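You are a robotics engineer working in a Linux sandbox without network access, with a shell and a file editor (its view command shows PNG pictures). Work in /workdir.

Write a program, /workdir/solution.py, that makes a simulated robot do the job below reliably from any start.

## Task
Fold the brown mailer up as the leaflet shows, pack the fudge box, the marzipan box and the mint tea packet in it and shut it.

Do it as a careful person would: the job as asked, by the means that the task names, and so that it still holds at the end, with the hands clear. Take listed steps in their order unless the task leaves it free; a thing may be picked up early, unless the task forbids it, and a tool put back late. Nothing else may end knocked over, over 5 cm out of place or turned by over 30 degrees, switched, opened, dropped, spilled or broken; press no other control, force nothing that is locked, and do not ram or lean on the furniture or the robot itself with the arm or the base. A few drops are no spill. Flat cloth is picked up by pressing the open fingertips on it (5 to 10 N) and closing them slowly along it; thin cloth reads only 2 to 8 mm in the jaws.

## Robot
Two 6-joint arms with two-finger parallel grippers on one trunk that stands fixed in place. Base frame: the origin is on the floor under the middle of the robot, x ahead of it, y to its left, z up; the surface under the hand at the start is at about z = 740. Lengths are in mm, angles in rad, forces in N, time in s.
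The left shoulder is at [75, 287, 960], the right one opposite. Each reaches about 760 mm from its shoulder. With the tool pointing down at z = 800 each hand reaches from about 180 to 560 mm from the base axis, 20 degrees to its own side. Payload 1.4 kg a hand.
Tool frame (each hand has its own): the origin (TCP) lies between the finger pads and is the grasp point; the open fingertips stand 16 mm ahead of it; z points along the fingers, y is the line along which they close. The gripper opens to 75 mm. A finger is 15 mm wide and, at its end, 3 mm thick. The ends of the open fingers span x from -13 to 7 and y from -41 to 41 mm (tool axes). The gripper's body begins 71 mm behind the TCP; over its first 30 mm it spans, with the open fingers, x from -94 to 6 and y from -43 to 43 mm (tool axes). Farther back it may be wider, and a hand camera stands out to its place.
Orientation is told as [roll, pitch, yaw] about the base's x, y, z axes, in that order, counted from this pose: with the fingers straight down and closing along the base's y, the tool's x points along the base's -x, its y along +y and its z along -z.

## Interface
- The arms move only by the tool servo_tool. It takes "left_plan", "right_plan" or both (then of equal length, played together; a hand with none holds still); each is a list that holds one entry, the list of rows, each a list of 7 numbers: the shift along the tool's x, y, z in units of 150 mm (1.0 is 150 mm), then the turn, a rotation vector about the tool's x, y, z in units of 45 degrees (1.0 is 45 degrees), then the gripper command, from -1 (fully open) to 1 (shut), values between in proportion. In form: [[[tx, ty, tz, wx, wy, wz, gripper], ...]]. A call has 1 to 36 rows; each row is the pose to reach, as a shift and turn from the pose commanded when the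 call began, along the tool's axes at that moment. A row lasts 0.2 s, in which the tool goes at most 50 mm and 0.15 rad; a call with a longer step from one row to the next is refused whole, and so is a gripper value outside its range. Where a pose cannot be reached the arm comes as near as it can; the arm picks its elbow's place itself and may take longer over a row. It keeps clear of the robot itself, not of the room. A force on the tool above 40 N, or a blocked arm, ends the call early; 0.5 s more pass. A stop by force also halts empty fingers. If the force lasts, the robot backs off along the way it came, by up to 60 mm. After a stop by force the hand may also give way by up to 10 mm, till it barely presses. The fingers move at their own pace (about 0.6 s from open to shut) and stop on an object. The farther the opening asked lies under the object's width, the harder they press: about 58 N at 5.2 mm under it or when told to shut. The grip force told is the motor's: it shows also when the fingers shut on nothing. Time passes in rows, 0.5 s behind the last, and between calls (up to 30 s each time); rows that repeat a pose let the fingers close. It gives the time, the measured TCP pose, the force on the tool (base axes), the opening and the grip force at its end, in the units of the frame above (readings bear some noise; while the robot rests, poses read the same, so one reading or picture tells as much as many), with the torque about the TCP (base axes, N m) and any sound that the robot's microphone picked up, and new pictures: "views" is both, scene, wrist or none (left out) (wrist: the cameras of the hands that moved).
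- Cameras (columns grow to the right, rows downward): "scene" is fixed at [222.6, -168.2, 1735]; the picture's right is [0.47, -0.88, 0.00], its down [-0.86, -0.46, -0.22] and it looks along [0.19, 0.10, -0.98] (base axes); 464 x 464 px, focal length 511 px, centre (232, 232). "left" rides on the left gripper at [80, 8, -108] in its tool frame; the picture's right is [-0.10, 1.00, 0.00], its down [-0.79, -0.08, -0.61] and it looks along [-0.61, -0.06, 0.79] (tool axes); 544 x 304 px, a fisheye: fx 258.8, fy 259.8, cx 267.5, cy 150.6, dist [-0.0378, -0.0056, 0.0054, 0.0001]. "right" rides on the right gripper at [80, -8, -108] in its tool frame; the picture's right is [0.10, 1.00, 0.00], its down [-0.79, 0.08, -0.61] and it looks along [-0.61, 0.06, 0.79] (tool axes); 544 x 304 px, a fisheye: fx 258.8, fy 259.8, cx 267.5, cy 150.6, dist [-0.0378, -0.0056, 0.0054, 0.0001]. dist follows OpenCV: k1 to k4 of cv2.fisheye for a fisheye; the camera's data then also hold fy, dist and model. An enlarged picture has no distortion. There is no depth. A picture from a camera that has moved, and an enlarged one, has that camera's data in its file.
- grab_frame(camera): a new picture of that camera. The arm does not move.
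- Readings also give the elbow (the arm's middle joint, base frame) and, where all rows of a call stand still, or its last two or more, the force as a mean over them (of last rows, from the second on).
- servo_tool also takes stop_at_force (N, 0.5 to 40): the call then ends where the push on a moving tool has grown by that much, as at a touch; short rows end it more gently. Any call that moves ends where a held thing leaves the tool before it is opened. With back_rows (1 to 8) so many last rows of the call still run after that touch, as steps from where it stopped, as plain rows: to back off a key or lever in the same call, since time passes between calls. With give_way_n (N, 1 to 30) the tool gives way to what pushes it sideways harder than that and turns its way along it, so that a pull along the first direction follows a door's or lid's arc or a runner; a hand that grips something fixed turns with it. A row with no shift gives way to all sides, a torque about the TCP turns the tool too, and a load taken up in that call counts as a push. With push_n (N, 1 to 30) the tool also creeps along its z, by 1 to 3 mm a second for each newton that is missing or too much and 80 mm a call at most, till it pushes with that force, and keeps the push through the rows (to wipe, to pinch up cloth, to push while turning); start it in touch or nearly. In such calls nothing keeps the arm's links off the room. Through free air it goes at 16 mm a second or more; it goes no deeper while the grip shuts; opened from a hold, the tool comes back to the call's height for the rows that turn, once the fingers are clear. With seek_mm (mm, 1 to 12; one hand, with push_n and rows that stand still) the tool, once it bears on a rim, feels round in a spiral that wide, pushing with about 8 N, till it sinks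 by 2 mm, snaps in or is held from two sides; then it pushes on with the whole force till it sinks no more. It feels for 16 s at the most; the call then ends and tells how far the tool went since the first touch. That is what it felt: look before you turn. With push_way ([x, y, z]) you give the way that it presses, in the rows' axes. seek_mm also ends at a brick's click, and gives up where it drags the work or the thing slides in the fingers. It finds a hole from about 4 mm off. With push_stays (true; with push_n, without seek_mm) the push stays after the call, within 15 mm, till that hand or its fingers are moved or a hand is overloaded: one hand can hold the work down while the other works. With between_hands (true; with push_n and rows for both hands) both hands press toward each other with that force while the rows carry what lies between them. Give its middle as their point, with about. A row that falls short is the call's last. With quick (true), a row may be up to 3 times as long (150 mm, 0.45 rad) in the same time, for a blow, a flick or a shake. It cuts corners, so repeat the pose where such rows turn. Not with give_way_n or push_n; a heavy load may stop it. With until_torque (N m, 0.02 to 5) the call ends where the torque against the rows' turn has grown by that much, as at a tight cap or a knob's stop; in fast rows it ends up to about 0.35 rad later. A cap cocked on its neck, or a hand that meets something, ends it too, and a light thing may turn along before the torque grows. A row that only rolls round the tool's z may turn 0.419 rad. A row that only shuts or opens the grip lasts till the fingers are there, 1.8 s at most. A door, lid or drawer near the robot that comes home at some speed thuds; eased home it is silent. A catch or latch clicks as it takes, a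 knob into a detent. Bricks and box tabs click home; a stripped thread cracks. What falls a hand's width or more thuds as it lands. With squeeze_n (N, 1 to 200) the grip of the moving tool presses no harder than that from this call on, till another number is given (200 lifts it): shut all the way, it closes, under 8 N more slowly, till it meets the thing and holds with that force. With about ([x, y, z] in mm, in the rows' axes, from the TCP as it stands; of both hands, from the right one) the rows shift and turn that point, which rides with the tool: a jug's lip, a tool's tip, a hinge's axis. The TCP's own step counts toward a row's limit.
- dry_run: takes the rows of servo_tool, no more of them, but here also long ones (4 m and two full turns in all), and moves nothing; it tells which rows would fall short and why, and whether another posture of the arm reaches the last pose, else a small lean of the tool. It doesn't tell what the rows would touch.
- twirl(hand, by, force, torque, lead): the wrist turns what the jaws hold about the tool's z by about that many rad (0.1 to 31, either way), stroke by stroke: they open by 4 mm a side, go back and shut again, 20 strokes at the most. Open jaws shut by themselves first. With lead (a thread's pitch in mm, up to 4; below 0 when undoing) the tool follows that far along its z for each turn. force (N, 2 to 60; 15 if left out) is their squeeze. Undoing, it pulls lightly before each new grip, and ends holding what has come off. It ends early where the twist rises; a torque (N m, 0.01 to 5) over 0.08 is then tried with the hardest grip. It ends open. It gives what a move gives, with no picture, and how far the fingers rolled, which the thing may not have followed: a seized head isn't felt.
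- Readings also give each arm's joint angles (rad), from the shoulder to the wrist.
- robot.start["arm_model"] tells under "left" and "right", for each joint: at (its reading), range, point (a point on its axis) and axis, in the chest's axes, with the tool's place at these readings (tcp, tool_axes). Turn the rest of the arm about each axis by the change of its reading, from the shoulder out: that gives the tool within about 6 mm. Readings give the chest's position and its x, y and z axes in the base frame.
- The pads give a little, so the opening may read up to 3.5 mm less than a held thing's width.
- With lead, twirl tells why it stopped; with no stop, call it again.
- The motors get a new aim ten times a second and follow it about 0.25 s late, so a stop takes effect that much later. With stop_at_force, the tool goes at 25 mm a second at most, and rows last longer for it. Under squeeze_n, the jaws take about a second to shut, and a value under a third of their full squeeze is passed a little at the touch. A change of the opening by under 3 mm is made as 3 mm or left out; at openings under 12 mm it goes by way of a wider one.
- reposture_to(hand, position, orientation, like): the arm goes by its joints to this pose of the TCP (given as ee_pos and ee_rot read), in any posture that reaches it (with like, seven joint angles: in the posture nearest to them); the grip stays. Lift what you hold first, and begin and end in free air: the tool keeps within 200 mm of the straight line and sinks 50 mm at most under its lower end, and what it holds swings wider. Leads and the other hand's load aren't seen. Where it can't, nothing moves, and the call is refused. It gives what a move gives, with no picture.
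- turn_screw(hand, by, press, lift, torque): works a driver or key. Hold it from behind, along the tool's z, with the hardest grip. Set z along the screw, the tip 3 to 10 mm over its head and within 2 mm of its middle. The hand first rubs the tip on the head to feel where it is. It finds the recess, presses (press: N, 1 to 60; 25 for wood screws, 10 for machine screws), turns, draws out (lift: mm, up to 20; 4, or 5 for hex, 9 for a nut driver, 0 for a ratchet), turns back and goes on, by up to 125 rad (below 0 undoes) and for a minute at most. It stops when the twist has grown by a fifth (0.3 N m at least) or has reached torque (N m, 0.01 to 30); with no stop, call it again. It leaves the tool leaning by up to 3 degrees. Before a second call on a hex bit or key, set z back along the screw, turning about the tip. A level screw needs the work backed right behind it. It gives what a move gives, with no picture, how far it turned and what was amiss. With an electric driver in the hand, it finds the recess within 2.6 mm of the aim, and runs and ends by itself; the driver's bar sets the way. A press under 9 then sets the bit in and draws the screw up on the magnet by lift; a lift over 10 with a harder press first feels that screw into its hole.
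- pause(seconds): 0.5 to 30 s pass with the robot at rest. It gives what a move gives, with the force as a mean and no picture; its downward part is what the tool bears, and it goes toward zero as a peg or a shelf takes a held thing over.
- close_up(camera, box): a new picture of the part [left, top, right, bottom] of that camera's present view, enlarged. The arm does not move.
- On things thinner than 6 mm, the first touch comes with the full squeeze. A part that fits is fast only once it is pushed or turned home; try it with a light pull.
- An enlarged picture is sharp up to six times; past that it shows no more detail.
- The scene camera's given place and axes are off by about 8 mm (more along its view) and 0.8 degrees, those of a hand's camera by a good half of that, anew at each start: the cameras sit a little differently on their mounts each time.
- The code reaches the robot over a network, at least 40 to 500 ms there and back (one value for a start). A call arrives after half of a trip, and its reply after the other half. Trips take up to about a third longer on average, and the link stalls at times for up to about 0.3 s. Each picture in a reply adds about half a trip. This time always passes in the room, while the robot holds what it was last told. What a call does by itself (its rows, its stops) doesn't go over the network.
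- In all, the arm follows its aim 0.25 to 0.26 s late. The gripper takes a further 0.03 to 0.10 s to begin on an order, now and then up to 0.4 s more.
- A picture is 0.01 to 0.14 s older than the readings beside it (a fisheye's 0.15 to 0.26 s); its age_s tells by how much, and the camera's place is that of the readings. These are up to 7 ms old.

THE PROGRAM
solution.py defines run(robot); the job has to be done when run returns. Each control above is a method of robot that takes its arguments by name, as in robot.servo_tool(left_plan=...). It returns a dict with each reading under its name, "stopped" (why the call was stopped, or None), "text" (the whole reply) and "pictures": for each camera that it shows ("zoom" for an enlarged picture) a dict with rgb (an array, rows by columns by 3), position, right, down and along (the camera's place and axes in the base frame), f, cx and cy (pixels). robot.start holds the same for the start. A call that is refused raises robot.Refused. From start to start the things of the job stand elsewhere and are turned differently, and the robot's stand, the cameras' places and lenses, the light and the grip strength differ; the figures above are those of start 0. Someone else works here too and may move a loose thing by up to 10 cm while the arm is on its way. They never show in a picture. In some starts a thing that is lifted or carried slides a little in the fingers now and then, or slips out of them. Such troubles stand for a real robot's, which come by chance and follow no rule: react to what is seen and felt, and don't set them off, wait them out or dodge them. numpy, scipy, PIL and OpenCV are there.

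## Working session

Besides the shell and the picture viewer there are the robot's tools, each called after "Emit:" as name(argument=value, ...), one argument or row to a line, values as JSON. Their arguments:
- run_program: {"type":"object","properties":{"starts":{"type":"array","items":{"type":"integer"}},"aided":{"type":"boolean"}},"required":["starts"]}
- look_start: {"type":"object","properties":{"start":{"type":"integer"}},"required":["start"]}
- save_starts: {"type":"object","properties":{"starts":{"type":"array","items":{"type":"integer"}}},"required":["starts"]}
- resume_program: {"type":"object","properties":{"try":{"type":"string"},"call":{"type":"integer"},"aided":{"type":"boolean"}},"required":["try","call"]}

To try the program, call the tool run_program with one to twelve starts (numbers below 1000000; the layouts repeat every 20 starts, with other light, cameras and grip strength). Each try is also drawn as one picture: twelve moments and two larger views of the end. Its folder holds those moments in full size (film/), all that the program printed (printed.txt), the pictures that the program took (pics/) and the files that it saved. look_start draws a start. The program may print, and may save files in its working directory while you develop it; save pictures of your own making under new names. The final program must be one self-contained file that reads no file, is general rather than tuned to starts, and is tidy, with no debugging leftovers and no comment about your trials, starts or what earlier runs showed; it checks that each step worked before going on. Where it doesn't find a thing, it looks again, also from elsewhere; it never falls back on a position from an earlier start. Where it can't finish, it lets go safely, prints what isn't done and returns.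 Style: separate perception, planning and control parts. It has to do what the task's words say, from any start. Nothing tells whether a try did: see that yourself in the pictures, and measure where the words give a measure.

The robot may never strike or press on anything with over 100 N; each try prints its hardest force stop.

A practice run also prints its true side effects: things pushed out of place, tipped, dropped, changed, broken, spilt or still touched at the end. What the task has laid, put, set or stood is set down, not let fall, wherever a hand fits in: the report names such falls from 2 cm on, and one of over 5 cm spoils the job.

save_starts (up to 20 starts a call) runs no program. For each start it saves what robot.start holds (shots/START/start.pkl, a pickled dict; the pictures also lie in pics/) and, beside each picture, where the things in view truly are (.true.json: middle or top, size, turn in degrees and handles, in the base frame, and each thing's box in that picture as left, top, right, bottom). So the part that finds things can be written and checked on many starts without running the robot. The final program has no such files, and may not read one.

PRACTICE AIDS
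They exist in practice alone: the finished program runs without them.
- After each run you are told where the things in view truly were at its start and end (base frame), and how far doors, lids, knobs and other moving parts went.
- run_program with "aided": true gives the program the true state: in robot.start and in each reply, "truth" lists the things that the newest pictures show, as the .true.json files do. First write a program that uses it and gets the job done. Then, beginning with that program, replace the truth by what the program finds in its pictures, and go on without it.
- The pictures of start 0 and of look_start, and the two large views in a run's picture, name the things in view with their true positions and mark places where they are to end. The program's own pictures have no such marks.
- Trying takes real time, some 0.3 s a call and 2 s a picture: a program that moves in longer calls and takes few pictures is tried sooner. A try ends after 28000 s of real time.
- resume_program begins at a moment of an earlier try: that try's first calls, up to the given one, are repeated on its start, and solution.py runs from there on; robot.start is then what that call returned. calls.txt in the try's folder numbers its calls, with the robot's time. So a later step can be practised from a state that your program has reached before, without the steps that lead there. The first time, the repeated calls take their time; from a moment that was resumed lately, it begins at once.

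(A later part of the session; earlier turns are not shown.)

```bash
cd /workdir && ./lg "" 170
```

```text
resume 0.3 081_
208 L[-109 363 242] r1 F[-1 -1 -2] w75/0 R[-70 -434 244] r1 F[3 -1 1] w75/0 M[372 32 741]-3 t0
209 L[33 -1 207] r2 F[8 -4 2] w0/37 M[373 32 741]-3 t0
210 L[-54 -4 122] r1 F[3 -3 2] w0/36 M[376 31 741]-3 t0 flap=78 lid=49
211 R[73 -2 37] r1 F[1 0 2] w75/0 M[378 30 741]-3 t0 back=91 flap=76
212 R[65 -2 32] r2 F[9 2 -0] w75/0 M[375 32 741]-3 t0 flap=78
213 L[-50 -4 110] r3 F[-3 1 6] w0/36 R[57 -4 31] r5 F[1 -3 -1] w75/0 M[370 30 742]-3 t0 flap=105 [-54 0 107] [-48 1 108]
214 L[-48 -5 101] r5 F[-8 -2 6] w0/37 R[54 -5 32] r7 F[13 2 2] w75/0 M[368 29 742]-3 t0 flap=115 lid=52 [-51 0 98] [-45 0 99]
215 L[-49 -6 92] r8 F[-10 -1 7] w0/36 R[54 -5 31] r8 F[6 -2 1] w75/0 M[368 29 742]-3 t0 lid=57 [-47 0 92] [-47 0 91]
216 L[-51 -5 84] r9 F[-10 0 7] w0/37 R[54 -4 31] r8 F[13 0 1] w75/0 M[368 30 742]-4 t0 lid=61 [-49 0 82] [-48 1 82]
217 L[-53 -5 72] r10 F[-8 0 5] w0/36 R[54 -4 32] r9 F[15 2 0] w75/0 M[368 30 742]-4 t0 lid=68 [-51 0 69] [-50 1 70]
218 L[-64 -8 71] r1 F[3 -4 -2] w0/37 R[75 -1 35] r1 F[-8 -5 2] w75/0 M[381 29 741]-5 t0 flap=81 lid=47
219 R[92 1 102] r0 F[-6 -2 -1] w75/0 M[382 29 741]-6 t0 flap=67 lid=37
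220 R[-74 -434 240] r1 F[0 0 -4] w75/0 M[382 29 741]-6 t0
221 L[-11 1 126] r1 F[-7 4 -2] w0/37 M[463 13 741]-20 t0 lid=32
222 L[-22 7 95] r0 F[0 0 2] w0/37 M[463 13 741]-20 t0
223 L[-29 7 79] r1 F[-1 1 2] w0/37 M[463 13 741]-20 t0
224 L[-32 8 65] r1 F[0 0 3] w0/37 M[463 13 741]-20 t0
225 L[-34 11 59] r1 F[-1 1 2] w0/38 M[463 13 741]-20 t0
226 L[-24 3 128] r1 F[1 1 -3] w0/37 M[463 13 741]-20 t0
227 L[-24 3 128] r0 F[1 0 -3] w0/37 R[-56 -437 241] r1 F[0 0 -1] w75/0 M[463 13 741]-20 t0
228 M[463 13 741]-20 t0
229 L[-105 -16 130] r1 F[2 0 -1] w0/37 R[-31 -450 242] r1 F[1 0 1] w75/0 M[463 13 741]-20 t0
```

```bash
cd /workdir; ls; wc -l src/*.py dev/*.py
```

```text
dev
lg
mk.sh
pics
runs
shots
solution.py
src
start0
tmp
   93 src/a_geometry.py
   67 src/b_mailer.py
   93 src/c_arm.py
  107 src/d_control.py
   14 dev/e1.py
    9 dev/e_lift.py
   60 dev/exp.py
   33 dev/lib.py
  315 dev/plan.py
  267 dev/x0.py
 1058 total
```

```bash
cd /workdir; cat src/a_geometry.py src/b_mailer.py src/c_arm.py src/d_control.py
```

```text
"""Fold the brown mailer, pack three things in it and shut it.

Lengths are in mm, forces in N and angles in degrees unless a name says otherwise.
A pose is a 4 x 4 matrix.
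"""
import re

import cv2
import numpy as np
from scipy import ndimage
from scipy.spatial.transform import Rotation

# ---------------------------------------------------------------- geometry

X, Y, UP = np.eye(3)
TABLE_Z = 740.0
FINGERS_DOWN = np.diag([-1.0, 1.0, -1.0])
SIDE = {"left": 1, "right": -1}
OTHER = {"left": "right", "right": "left"}


def vec(*values):
    return np.array(values, float)


def unit(v):
    return np.asarray(v, float) / np.linalg.norm(v)


def sin(deg):
    return np.sin(np.radians(deg))


def cos(deg):
    return np.cos(np.radians(deg))


def wrap(deg, period=360.0):
    return (deg + period / 2) % period - period / 2


def rotation(rotvec):
    return cv2.Rodrigues(np.asarray(rotvec, float))[0]


def rotvec_of(matrix):
    return Rotation.from_matrix(matrix[:3, :3]).as_rotvec()


def pose(matrix=np.eye(3), position=(0, 0, 0)):
    out = np.eye(4)
    out[:3, :3] = matrix
    out[:3, 3] = position
    return out


def shift(*offset):
    return pose(position=np.ravel(offset))


def turn(axis, deg, through=(0, 0, 0)):
    """The motion that turns about a line."""
    matrix = rotation(unit(axis) * np.radians(deg))
    return pose(matrix, through - matrix @ through)


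def inverse(t):
    return pose(t[:3, :3].T, -t[:3, :3].T @ t[:3, 3])


def apply(t, points):
    return np.asarray(points, float) @ t[:3, :3].T + t[:3, 3]


def blend(a, b, part):
    matrix = a[:3, :3] @ rotation(part * rotvec_of(a[:3, :3].T @ b[:3, :3]))
    return pose(matrix, a[:3, 3] + part * (b[:3, 3] - a[:3, 3]))


def on_table(x, y, yaw):
    return shift(x, y, TABLE_Z) @ turn(UP, yaw)


def yaw_of(t):
    return np.degrees(np.arctan2(t[1, 0] - t[0, 1], t[0, 0] + t[1, 1]))


def tool_pose(point, along, closing, tool_point=(0, 0, 16)):
    """The tool pose that puts tool_point at point, with the fingers pointing along a direction."""
    z = unit(along)
    y = unit(closing - z * np.dot(closing, z))
    matrix = np.column_stack([np.cross(y, z), y, z])
    return pose(matrix, point - matrix @ tool_point)


# ---------------------------------------------------------------- the mailer's build
# Mailer axes: u towards the lid, v to the left, z up from the table. Panels are given as they lie flat.

CARD = 3.0
BASE_U, BASE_V = 59.0, 93.2
EAR_V, WING_V = 89.8, 82.4
WALL_TOP_V, INNER_V, SIDE_EDGE_V = 156.2, 163.1, 223.0
FRONT_EDGE_U, LID_U, FLAP_U, FLAP_EDGE_U = -121.0, 122.0, 235.0, 290.0


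class Panel:
    """A flat piece of the blank, hinged to its parent along a crease."""

    def __init__(self, parent, crease, outward, outline):
        self.parent = parent
        self.crease = vec(*crease, CARD / 2)
        self.outward = vec(*outward, 0)
        self.axis = np.cross(self.outward, UP)
        self.outline = np.array(outline, float)
        if cv2.contourArea(self.outline.astype(np.float32), True) < 0:
            self.outline = self.outline[::-1]


def both_halves(half):
    return half + [(u, -v) for u, v in reversed(half)]


def build_panels():
    notch = [(FRONT_EDGE_U + 10.5 * sin(a), 10.5 * cos(a)) for a in (0, 36, 72)]
    panels = {
        "base": Panel(None, (0, 0), (1, 0), both_halves([(-BASE_U, BASE_V), (BASE_U, BASE_V)])),
        "front": Panel("base", (-BASE_U, 0), (-1, 0), both_halves([(-BASE_U, EAR_V), (FRONT_EDGE_U, EAR_V)] + notch)),
        "back": Panel("base", (BASE_U, 0), (1, 0), both_halves([(BASE_U, EAR_V), (LID_U, EAR_V)])),
        "lid": Panel("back", (LID_U, 0), (1, 0), both_halves([(LID_U, WING_V), (FLAP_U, WING_V)])),
        "flap": Panel("lid", (FLAP_U, 0), (1, 0), both_halves([(FLAP_U, 77), (272, 77), (281, 74.5), (287.5, 68),
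                                                               (FLAP_EDGE_U, 59)])),
    }
    ear = [(61.5, EAR_V), (61.5, 139), (66, 144), (102.5, 144), (117, 120), (119.5, EAR_V)]
    wing = [(124, WING_V), (130, 100), (150, 122), (174, 135), (213, 135), (229, WING_V)]
    outer = [(-61, BASE_V), (-61, WALL_TOP_V), (61, WALL_TOP_V), (61, BASE_V)]
    top = [(-61, WALL_TOP_V), (-61, INNER_V), (61, INNER_V), (61, WALL_TOP_V)]
    inner = [(-57, INNER_V), (-54, SIDE_EDGE_V), (54, SIDE_EDGE_V), (57, INNER_V)]
    for side, s in SIDE.items():
        for name, parent, crease_u, crease_v, outline in (
                ("front ear", "front", -90, EAR_V, [(-u, v) for u, v in ear]),
                ("back ear", "back", 90, EAR_V, ear),
                ("wing", "lid", 180, WING_V, wing),
                ("outer", "base", 0, BASE_V, outer),
                ("top", f"{side} outer", 0, WALL_TOP_V, top),
                ("inner", f"{side} top", 0, INNER_V, inner)):
            panels[f"{side} {name}"] = Panel(parent, (crease_u, s * crease_v), (0, s), [(u, s * v) for u, v in outline])
    return panels


PANELS = build_panels()


def folded(name, angles):
    """The motion that takes a panel from flat to its place at these crease angles, in the mailer's axes."""
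    t = np.eye(4)
    while PANELS[name].parent:
        panel = PANELS[name]
        t = turn(panel.axis, angles.get(name, 0.0), panel.crease) @ t
        name = panel.parent
    return t


# ---------------------------------------------------------------- the robot's build

JOINTS = [0, 1, 3, 4, 5, 6]
STIFFNESS = vec(320, 320, 320, 15, 15, 10)
TRUNK_FRONT, TRUNK_TOP = 146.0, 868.0
REACH_MARGIN = 0.015
TIP = vec(0, 0, 16)
HAND_BALLS = np.array([(x, s * y, z, radius) for s in (1, -1) for x, y, z, radius in
                       ((-10, 42, -15, 32), (-40, 20, -85, 66), (100, 28, -108, 12), (100, 28, -142, 12))], float)


class Arm:
    """Kinematics of one arm."""

    def __init__(self, start, hand):
        model = start["arm_model"][hand]
        chest = vec(*start["chest position"])
        self.at = np.array(model["at"], float)[JOINTS]
        self.range = np.array(model["range"], float)[JOINTS]
        self.points = np.array(model["point"], float)[JOINTS] + chest
        self.axes = np.array([unit(model["axis"][j]) for j in JOINTS])
        self.tool = pose(Rotation.from_matrix(np.array(model["tool_axes"], float).T).as_matrix(), model["tcp"] + chest)
        self.home = vec(0, 0, 1, 1, 1, 0) * np.pi / 2
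        self.home_tool, points, axes = self.forward(self.home)
        self.signs = np.sign([axes[0, 2], axes[4, 0], axes[5, 2]])
        self.shoulder = points[0]
        wrist = vec(points[5, 0], points[5, 1], points[4, 2])
        self.wrist_in_tool = apply(inverse(self.home_tool), wrist)
        links = np.diff(np.vstack([points[:4], wrist]), axis=0)
        self.links = links[:, 0] + 1j * links[:, 2]

    def forward(self, q):
        """The tool's pose, and each joint's point and axis."""
        t, points, axes = np.eye(4), [], []
        for point, axis, angle in zip(self.points, self.axes, q - self.at):
            points.append(apply(t, point))
            axes.append(t[:3, :3] @ axis)
            t = t @ turn(axis, np.degrees(angle), point)
        return t @ self.tool, np.array(points), np.array(axes)

    def solve(self, t):
        """The joint angles for a pose, and their least distance (rad) to a limit: below 0 out of reach."""
        wrist = apply(t, self.wrist_in_tool) - self.shoulder
        azimuth = np.arctan2(wrist[1], wrist[0])
        m = rotation(-azimuth * UP) @ t[:3, :3] @ self.home_tool[:3, :3].T
        pitch = np.arctan2(m[0, 2], m[2, 2])
        swing, roll = -np.arcsin(np.clip(m[1, 2], -1, 1)), np.arctan2(m[1, 0], m[1, 1])
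        base, upper, fore, last = self.links
        goal = np.hypot(wrist[0], wrist[1]) + 1j * wrist[2] - base - last * np.exp(-1j * pitch)
        bend = (abs(goal) ** 2 - abs(upper) ** 2 - abs(fore) ** 2) / (2 * abs(upper * fore))
        elbow = np.arccos(np.clip(bend, -1, 1)) + np.angle(fore / upper)
        lift = np.angle((upper + fore * np.exp(-1j * elbow)) / goal)
        q = self.home + vec(self.signs[0] * azimuth, lift, elbow, pitch - lift - elbow,
                            self.signs[1] * swing, self.signs[2] * roll)
        return q, min((q - self.range[:, 0]).min(), (self.range[:, 1] - q).min(), 3 * (0.97 - bend))

    def room(self, t):
        """How far (rad) a pose stays from the joints' limits and from the trunk; below 0 it is out of reach."""
        q, margin = self.solve(t)
        points = np.vstack([apply(t, HAND_BALLS[:, :3]), self.forward(q)[1][3:5]])
        radii = np.r_[HAND_BALLS[:, 3], 59, 49]
        gaps = np.hypot(np.maximum(points[:, 0] - TRUNK_FRONT, 0), np.maximum(points[:, 2] - TRUNK_TOP, 0)) - radii
        return min(margin, gaps.min() / 200)

    def eased(self, t):
        """The pose, leant about the fingertips as little as the reach demands."""
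        if self.room(t) > REACH_MARGIN:
            return t
        tip = apply(t, TIP)
        for deg in range(3, 40, 3):
            best = max((turn(vec(cos(way), sin(way), 0), deg, tip) @ t for way in range(0, 360, 45)), key=self.room)
            if self.room(best) > REACH_MARGIN:
                return best
        return t

    def loaded(self, t, force, at, moment):
        """The pose to command so that the soft joints, held at t, exert a force and a moment (N m)."""
        q, _ = self.solve(t)
        here, points, axes = self.forward(q)
        torque = np.cross(axes, at - points) @ force / 1000 + axes @ moment
        return self.forward(q + torque / STIFFNESS)[0] @ inverse(here) @ t


def hand_corners(width):
    """Corners of the fingers, the gripper's body and its camera, in the tool's axes."""
    finger = [(-7, 0, 16), (6, 0, 16), (-7, 2.5, 16), (6, 2.5, 16), (-38, 7, -17), (6, 7, -17),
              (-55, 14, -38), (-95, 24, -57), (6, 24, -60)]
    fingers = [(x, s * (width / 2 + y), z) for x, y, z in finger for s in (1, -1)]
    body = [(x, y, z) for x in (-100, 6) for y in (-45, 45) for z in (-71, -110)]
    camera = [(x, y, z) for x in (70, 100) for y in (-28, 28) for z in (-108, -142)]
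    return np.array(fingers + body + camera, float)


# ---------------------------------------------------------------- control

OPEN = 75.0
SAG = vec(0, 0, 2)
MIRROR = np.diag([1.0, -1.0, 1.0, 1.0])


class Key:
    """A pose of the tool, its opening, and the force and moment (N m) that it is to exert there."""

    def __init__(self, t, width, force=(0, 0, 0), at=None, moment=(0, 0, 0)):
        self.t, self.width = t, width
        self.force, self.moment = vec(*force), vec(*moment)
        self.at = apply(t, (0, 0, 16)) if at is None else vec(*at)

    def moved(self, motion):
        matrix = motion[:3, :3]
        return Key(motion @ self.t, self.width, matrix @ self.force, apply(motion, self.at), matrix @ self.moment)

    def on_side(self, side):
        """Keys are planned for the left side; the right side gets their mirror image."""
        if side == "left":
            return self
        flip = vec(1, -1, 1)
        return Key(MIRROR @ self.t @ MIRROR, self.width, flip * self.force, flip * self.at, -flip * self.moment)


class Control:
    """Turns key poses into rows for the servo tool and keeps the latest readings."""

    def __init__(self, robot):
        self.robot, self.reading = robot, robot.start
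        self.arms = {hand: Arm(robot.start, hand) for hand in SIDE}
        self.aim = {hand: self.measured(hand) for hand in SIDE}
        self.opening = {hand: self.width(hand) for hand in SIDE}

    def measured(self, hand):
        matrix = Rotation.from_euler("xyz", self.reading[hand + "_ee_rot"]).as_matrix() @ FINGERS_DOWN
        return pose(matrix, self.reading[hand + "_ee_pos"])

    def width(self, hand):
        return self.reading[hand + "_width"]

    def force(self, hand):
        return vec(*self.reading[hand + "_wrist_force"])

    def resync(self, hand):
        """In free air the hand rests near its command: what lies beyond the joints' friction is a lost count."""
        here, aim = self.measured(hand), self.aim[hand]
        off = here[:3, 3] + SAG - aim[:3, 3]
        twist = rotvec_of(here @ inverse(aim))
        self.aim[hand] = pose(rotation(twist - np.clip(twist, -0.012, 0.012)) @ aim[:3, :3],
                              aim[:3, 3] + off - np.clip(off, -1.5, 1.5))

    def between(self, stations, step):
        """Rows that lead from the present aim through the stations, none longer than a step."""
        rows = {hand: [(self.aim[hand], self.opening[hand])] for hand in stations}
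        for index in range(max(len(way) for way in stations.values())):
            goals = {hand: way[min(index, len(way) - 1)] for hand, way in stations.items()}
            ways = [inverse(rows[hand][-1][0]) @ goal for hand, (goal, _) in goals.items()]
            count = int(np.ceil(max(max(np.linalg.norm(way[:3, 3]) / step, np.linalg.norm(rotvec_of(way)) / 0.13, 1)
                                    for way in ways) - 1e-6))
            for hand, (goal, width) in goals.items():
                origin = rows[hand][-1][0]
                rows[hand] += [(blend(origin, goal, (k + 1) / count), width) for k in range(count)]
        return {hand: way[1:] for hand, way in rows.items()}

    def rows(self, plans, step, hold):
        """The poses and openings, row by row and all within reach, that lead each hand through its keys."""
        rows = {hand: [(self.arms[hand].loaded(key.t, key.force, key.at, key.moment), key.width) for key in keys]
                for hand, keys in plans.items()}
        for _ in range(2):
            eased = {hand: [(self.arms[hand].eased(t), width) for t, width in way] for hand, way in rows.items()}
            rows = self.between(eased, step)
        return {hand: way + way[-1:] * hold for hand, way in rows.items()}

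    def call(self, rows, **options):
        for hand, way in rows.items():
            ways = [(inverse(self.aim[hand]) @ t, width) for t, width in way]
            options[hand + "_plan"] = [[[*(t[:3, 3] / 150), *(rotvec_of(t) / (np.pi / 4)), 1 - 2 * width / OPEN]
                                        for t, width in ways]]
        self.reading = self.robot.servo_tool(**options)
        for hand, way in rows.items():
            self.aim[hand], self.opening[hand] = way[-1]
        short = [hand for hand in rows if any(name.startswith(hand + " hand out of") for name in self.reading)]
        for hand in SIDE if self.reading["stopped"] else short:
            self.aim[hand] = self.measured(hand)
        return not (self.reading["stopped"] or short)

    def move(self, plans, step=30.0, hold=1, views="none", free=False, **options):
        """Leads the hands through their keys; tells whether they got to the end."""
        rows = self.rows(plans, step, hold)
        standing = {hand: [(self.aim[hand], self.opening[hand])] for hand in SIDE if hand not in plans}
        while any(rows.values()):
            last = all(len(way) <= 36 for way in rows.values())
            if self.call({hand: way[:36] for hand, way in rows.items()}, views=views if last else "none", **options):
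                rows = {hand: way[36:] for hand, way in rows.items()}
                continue
            slip = re.search(r"row (\d+).*left the tool", self.reading["stopped"] or "")
            if not slip:
                return False
            rows = self.between({**standing, **{hand: way[int(slip[1]) - 1:] for hand, way in rows.items()}}, step)
        for hand in plans if free else ():
            self.resync(hand)
        return True
```

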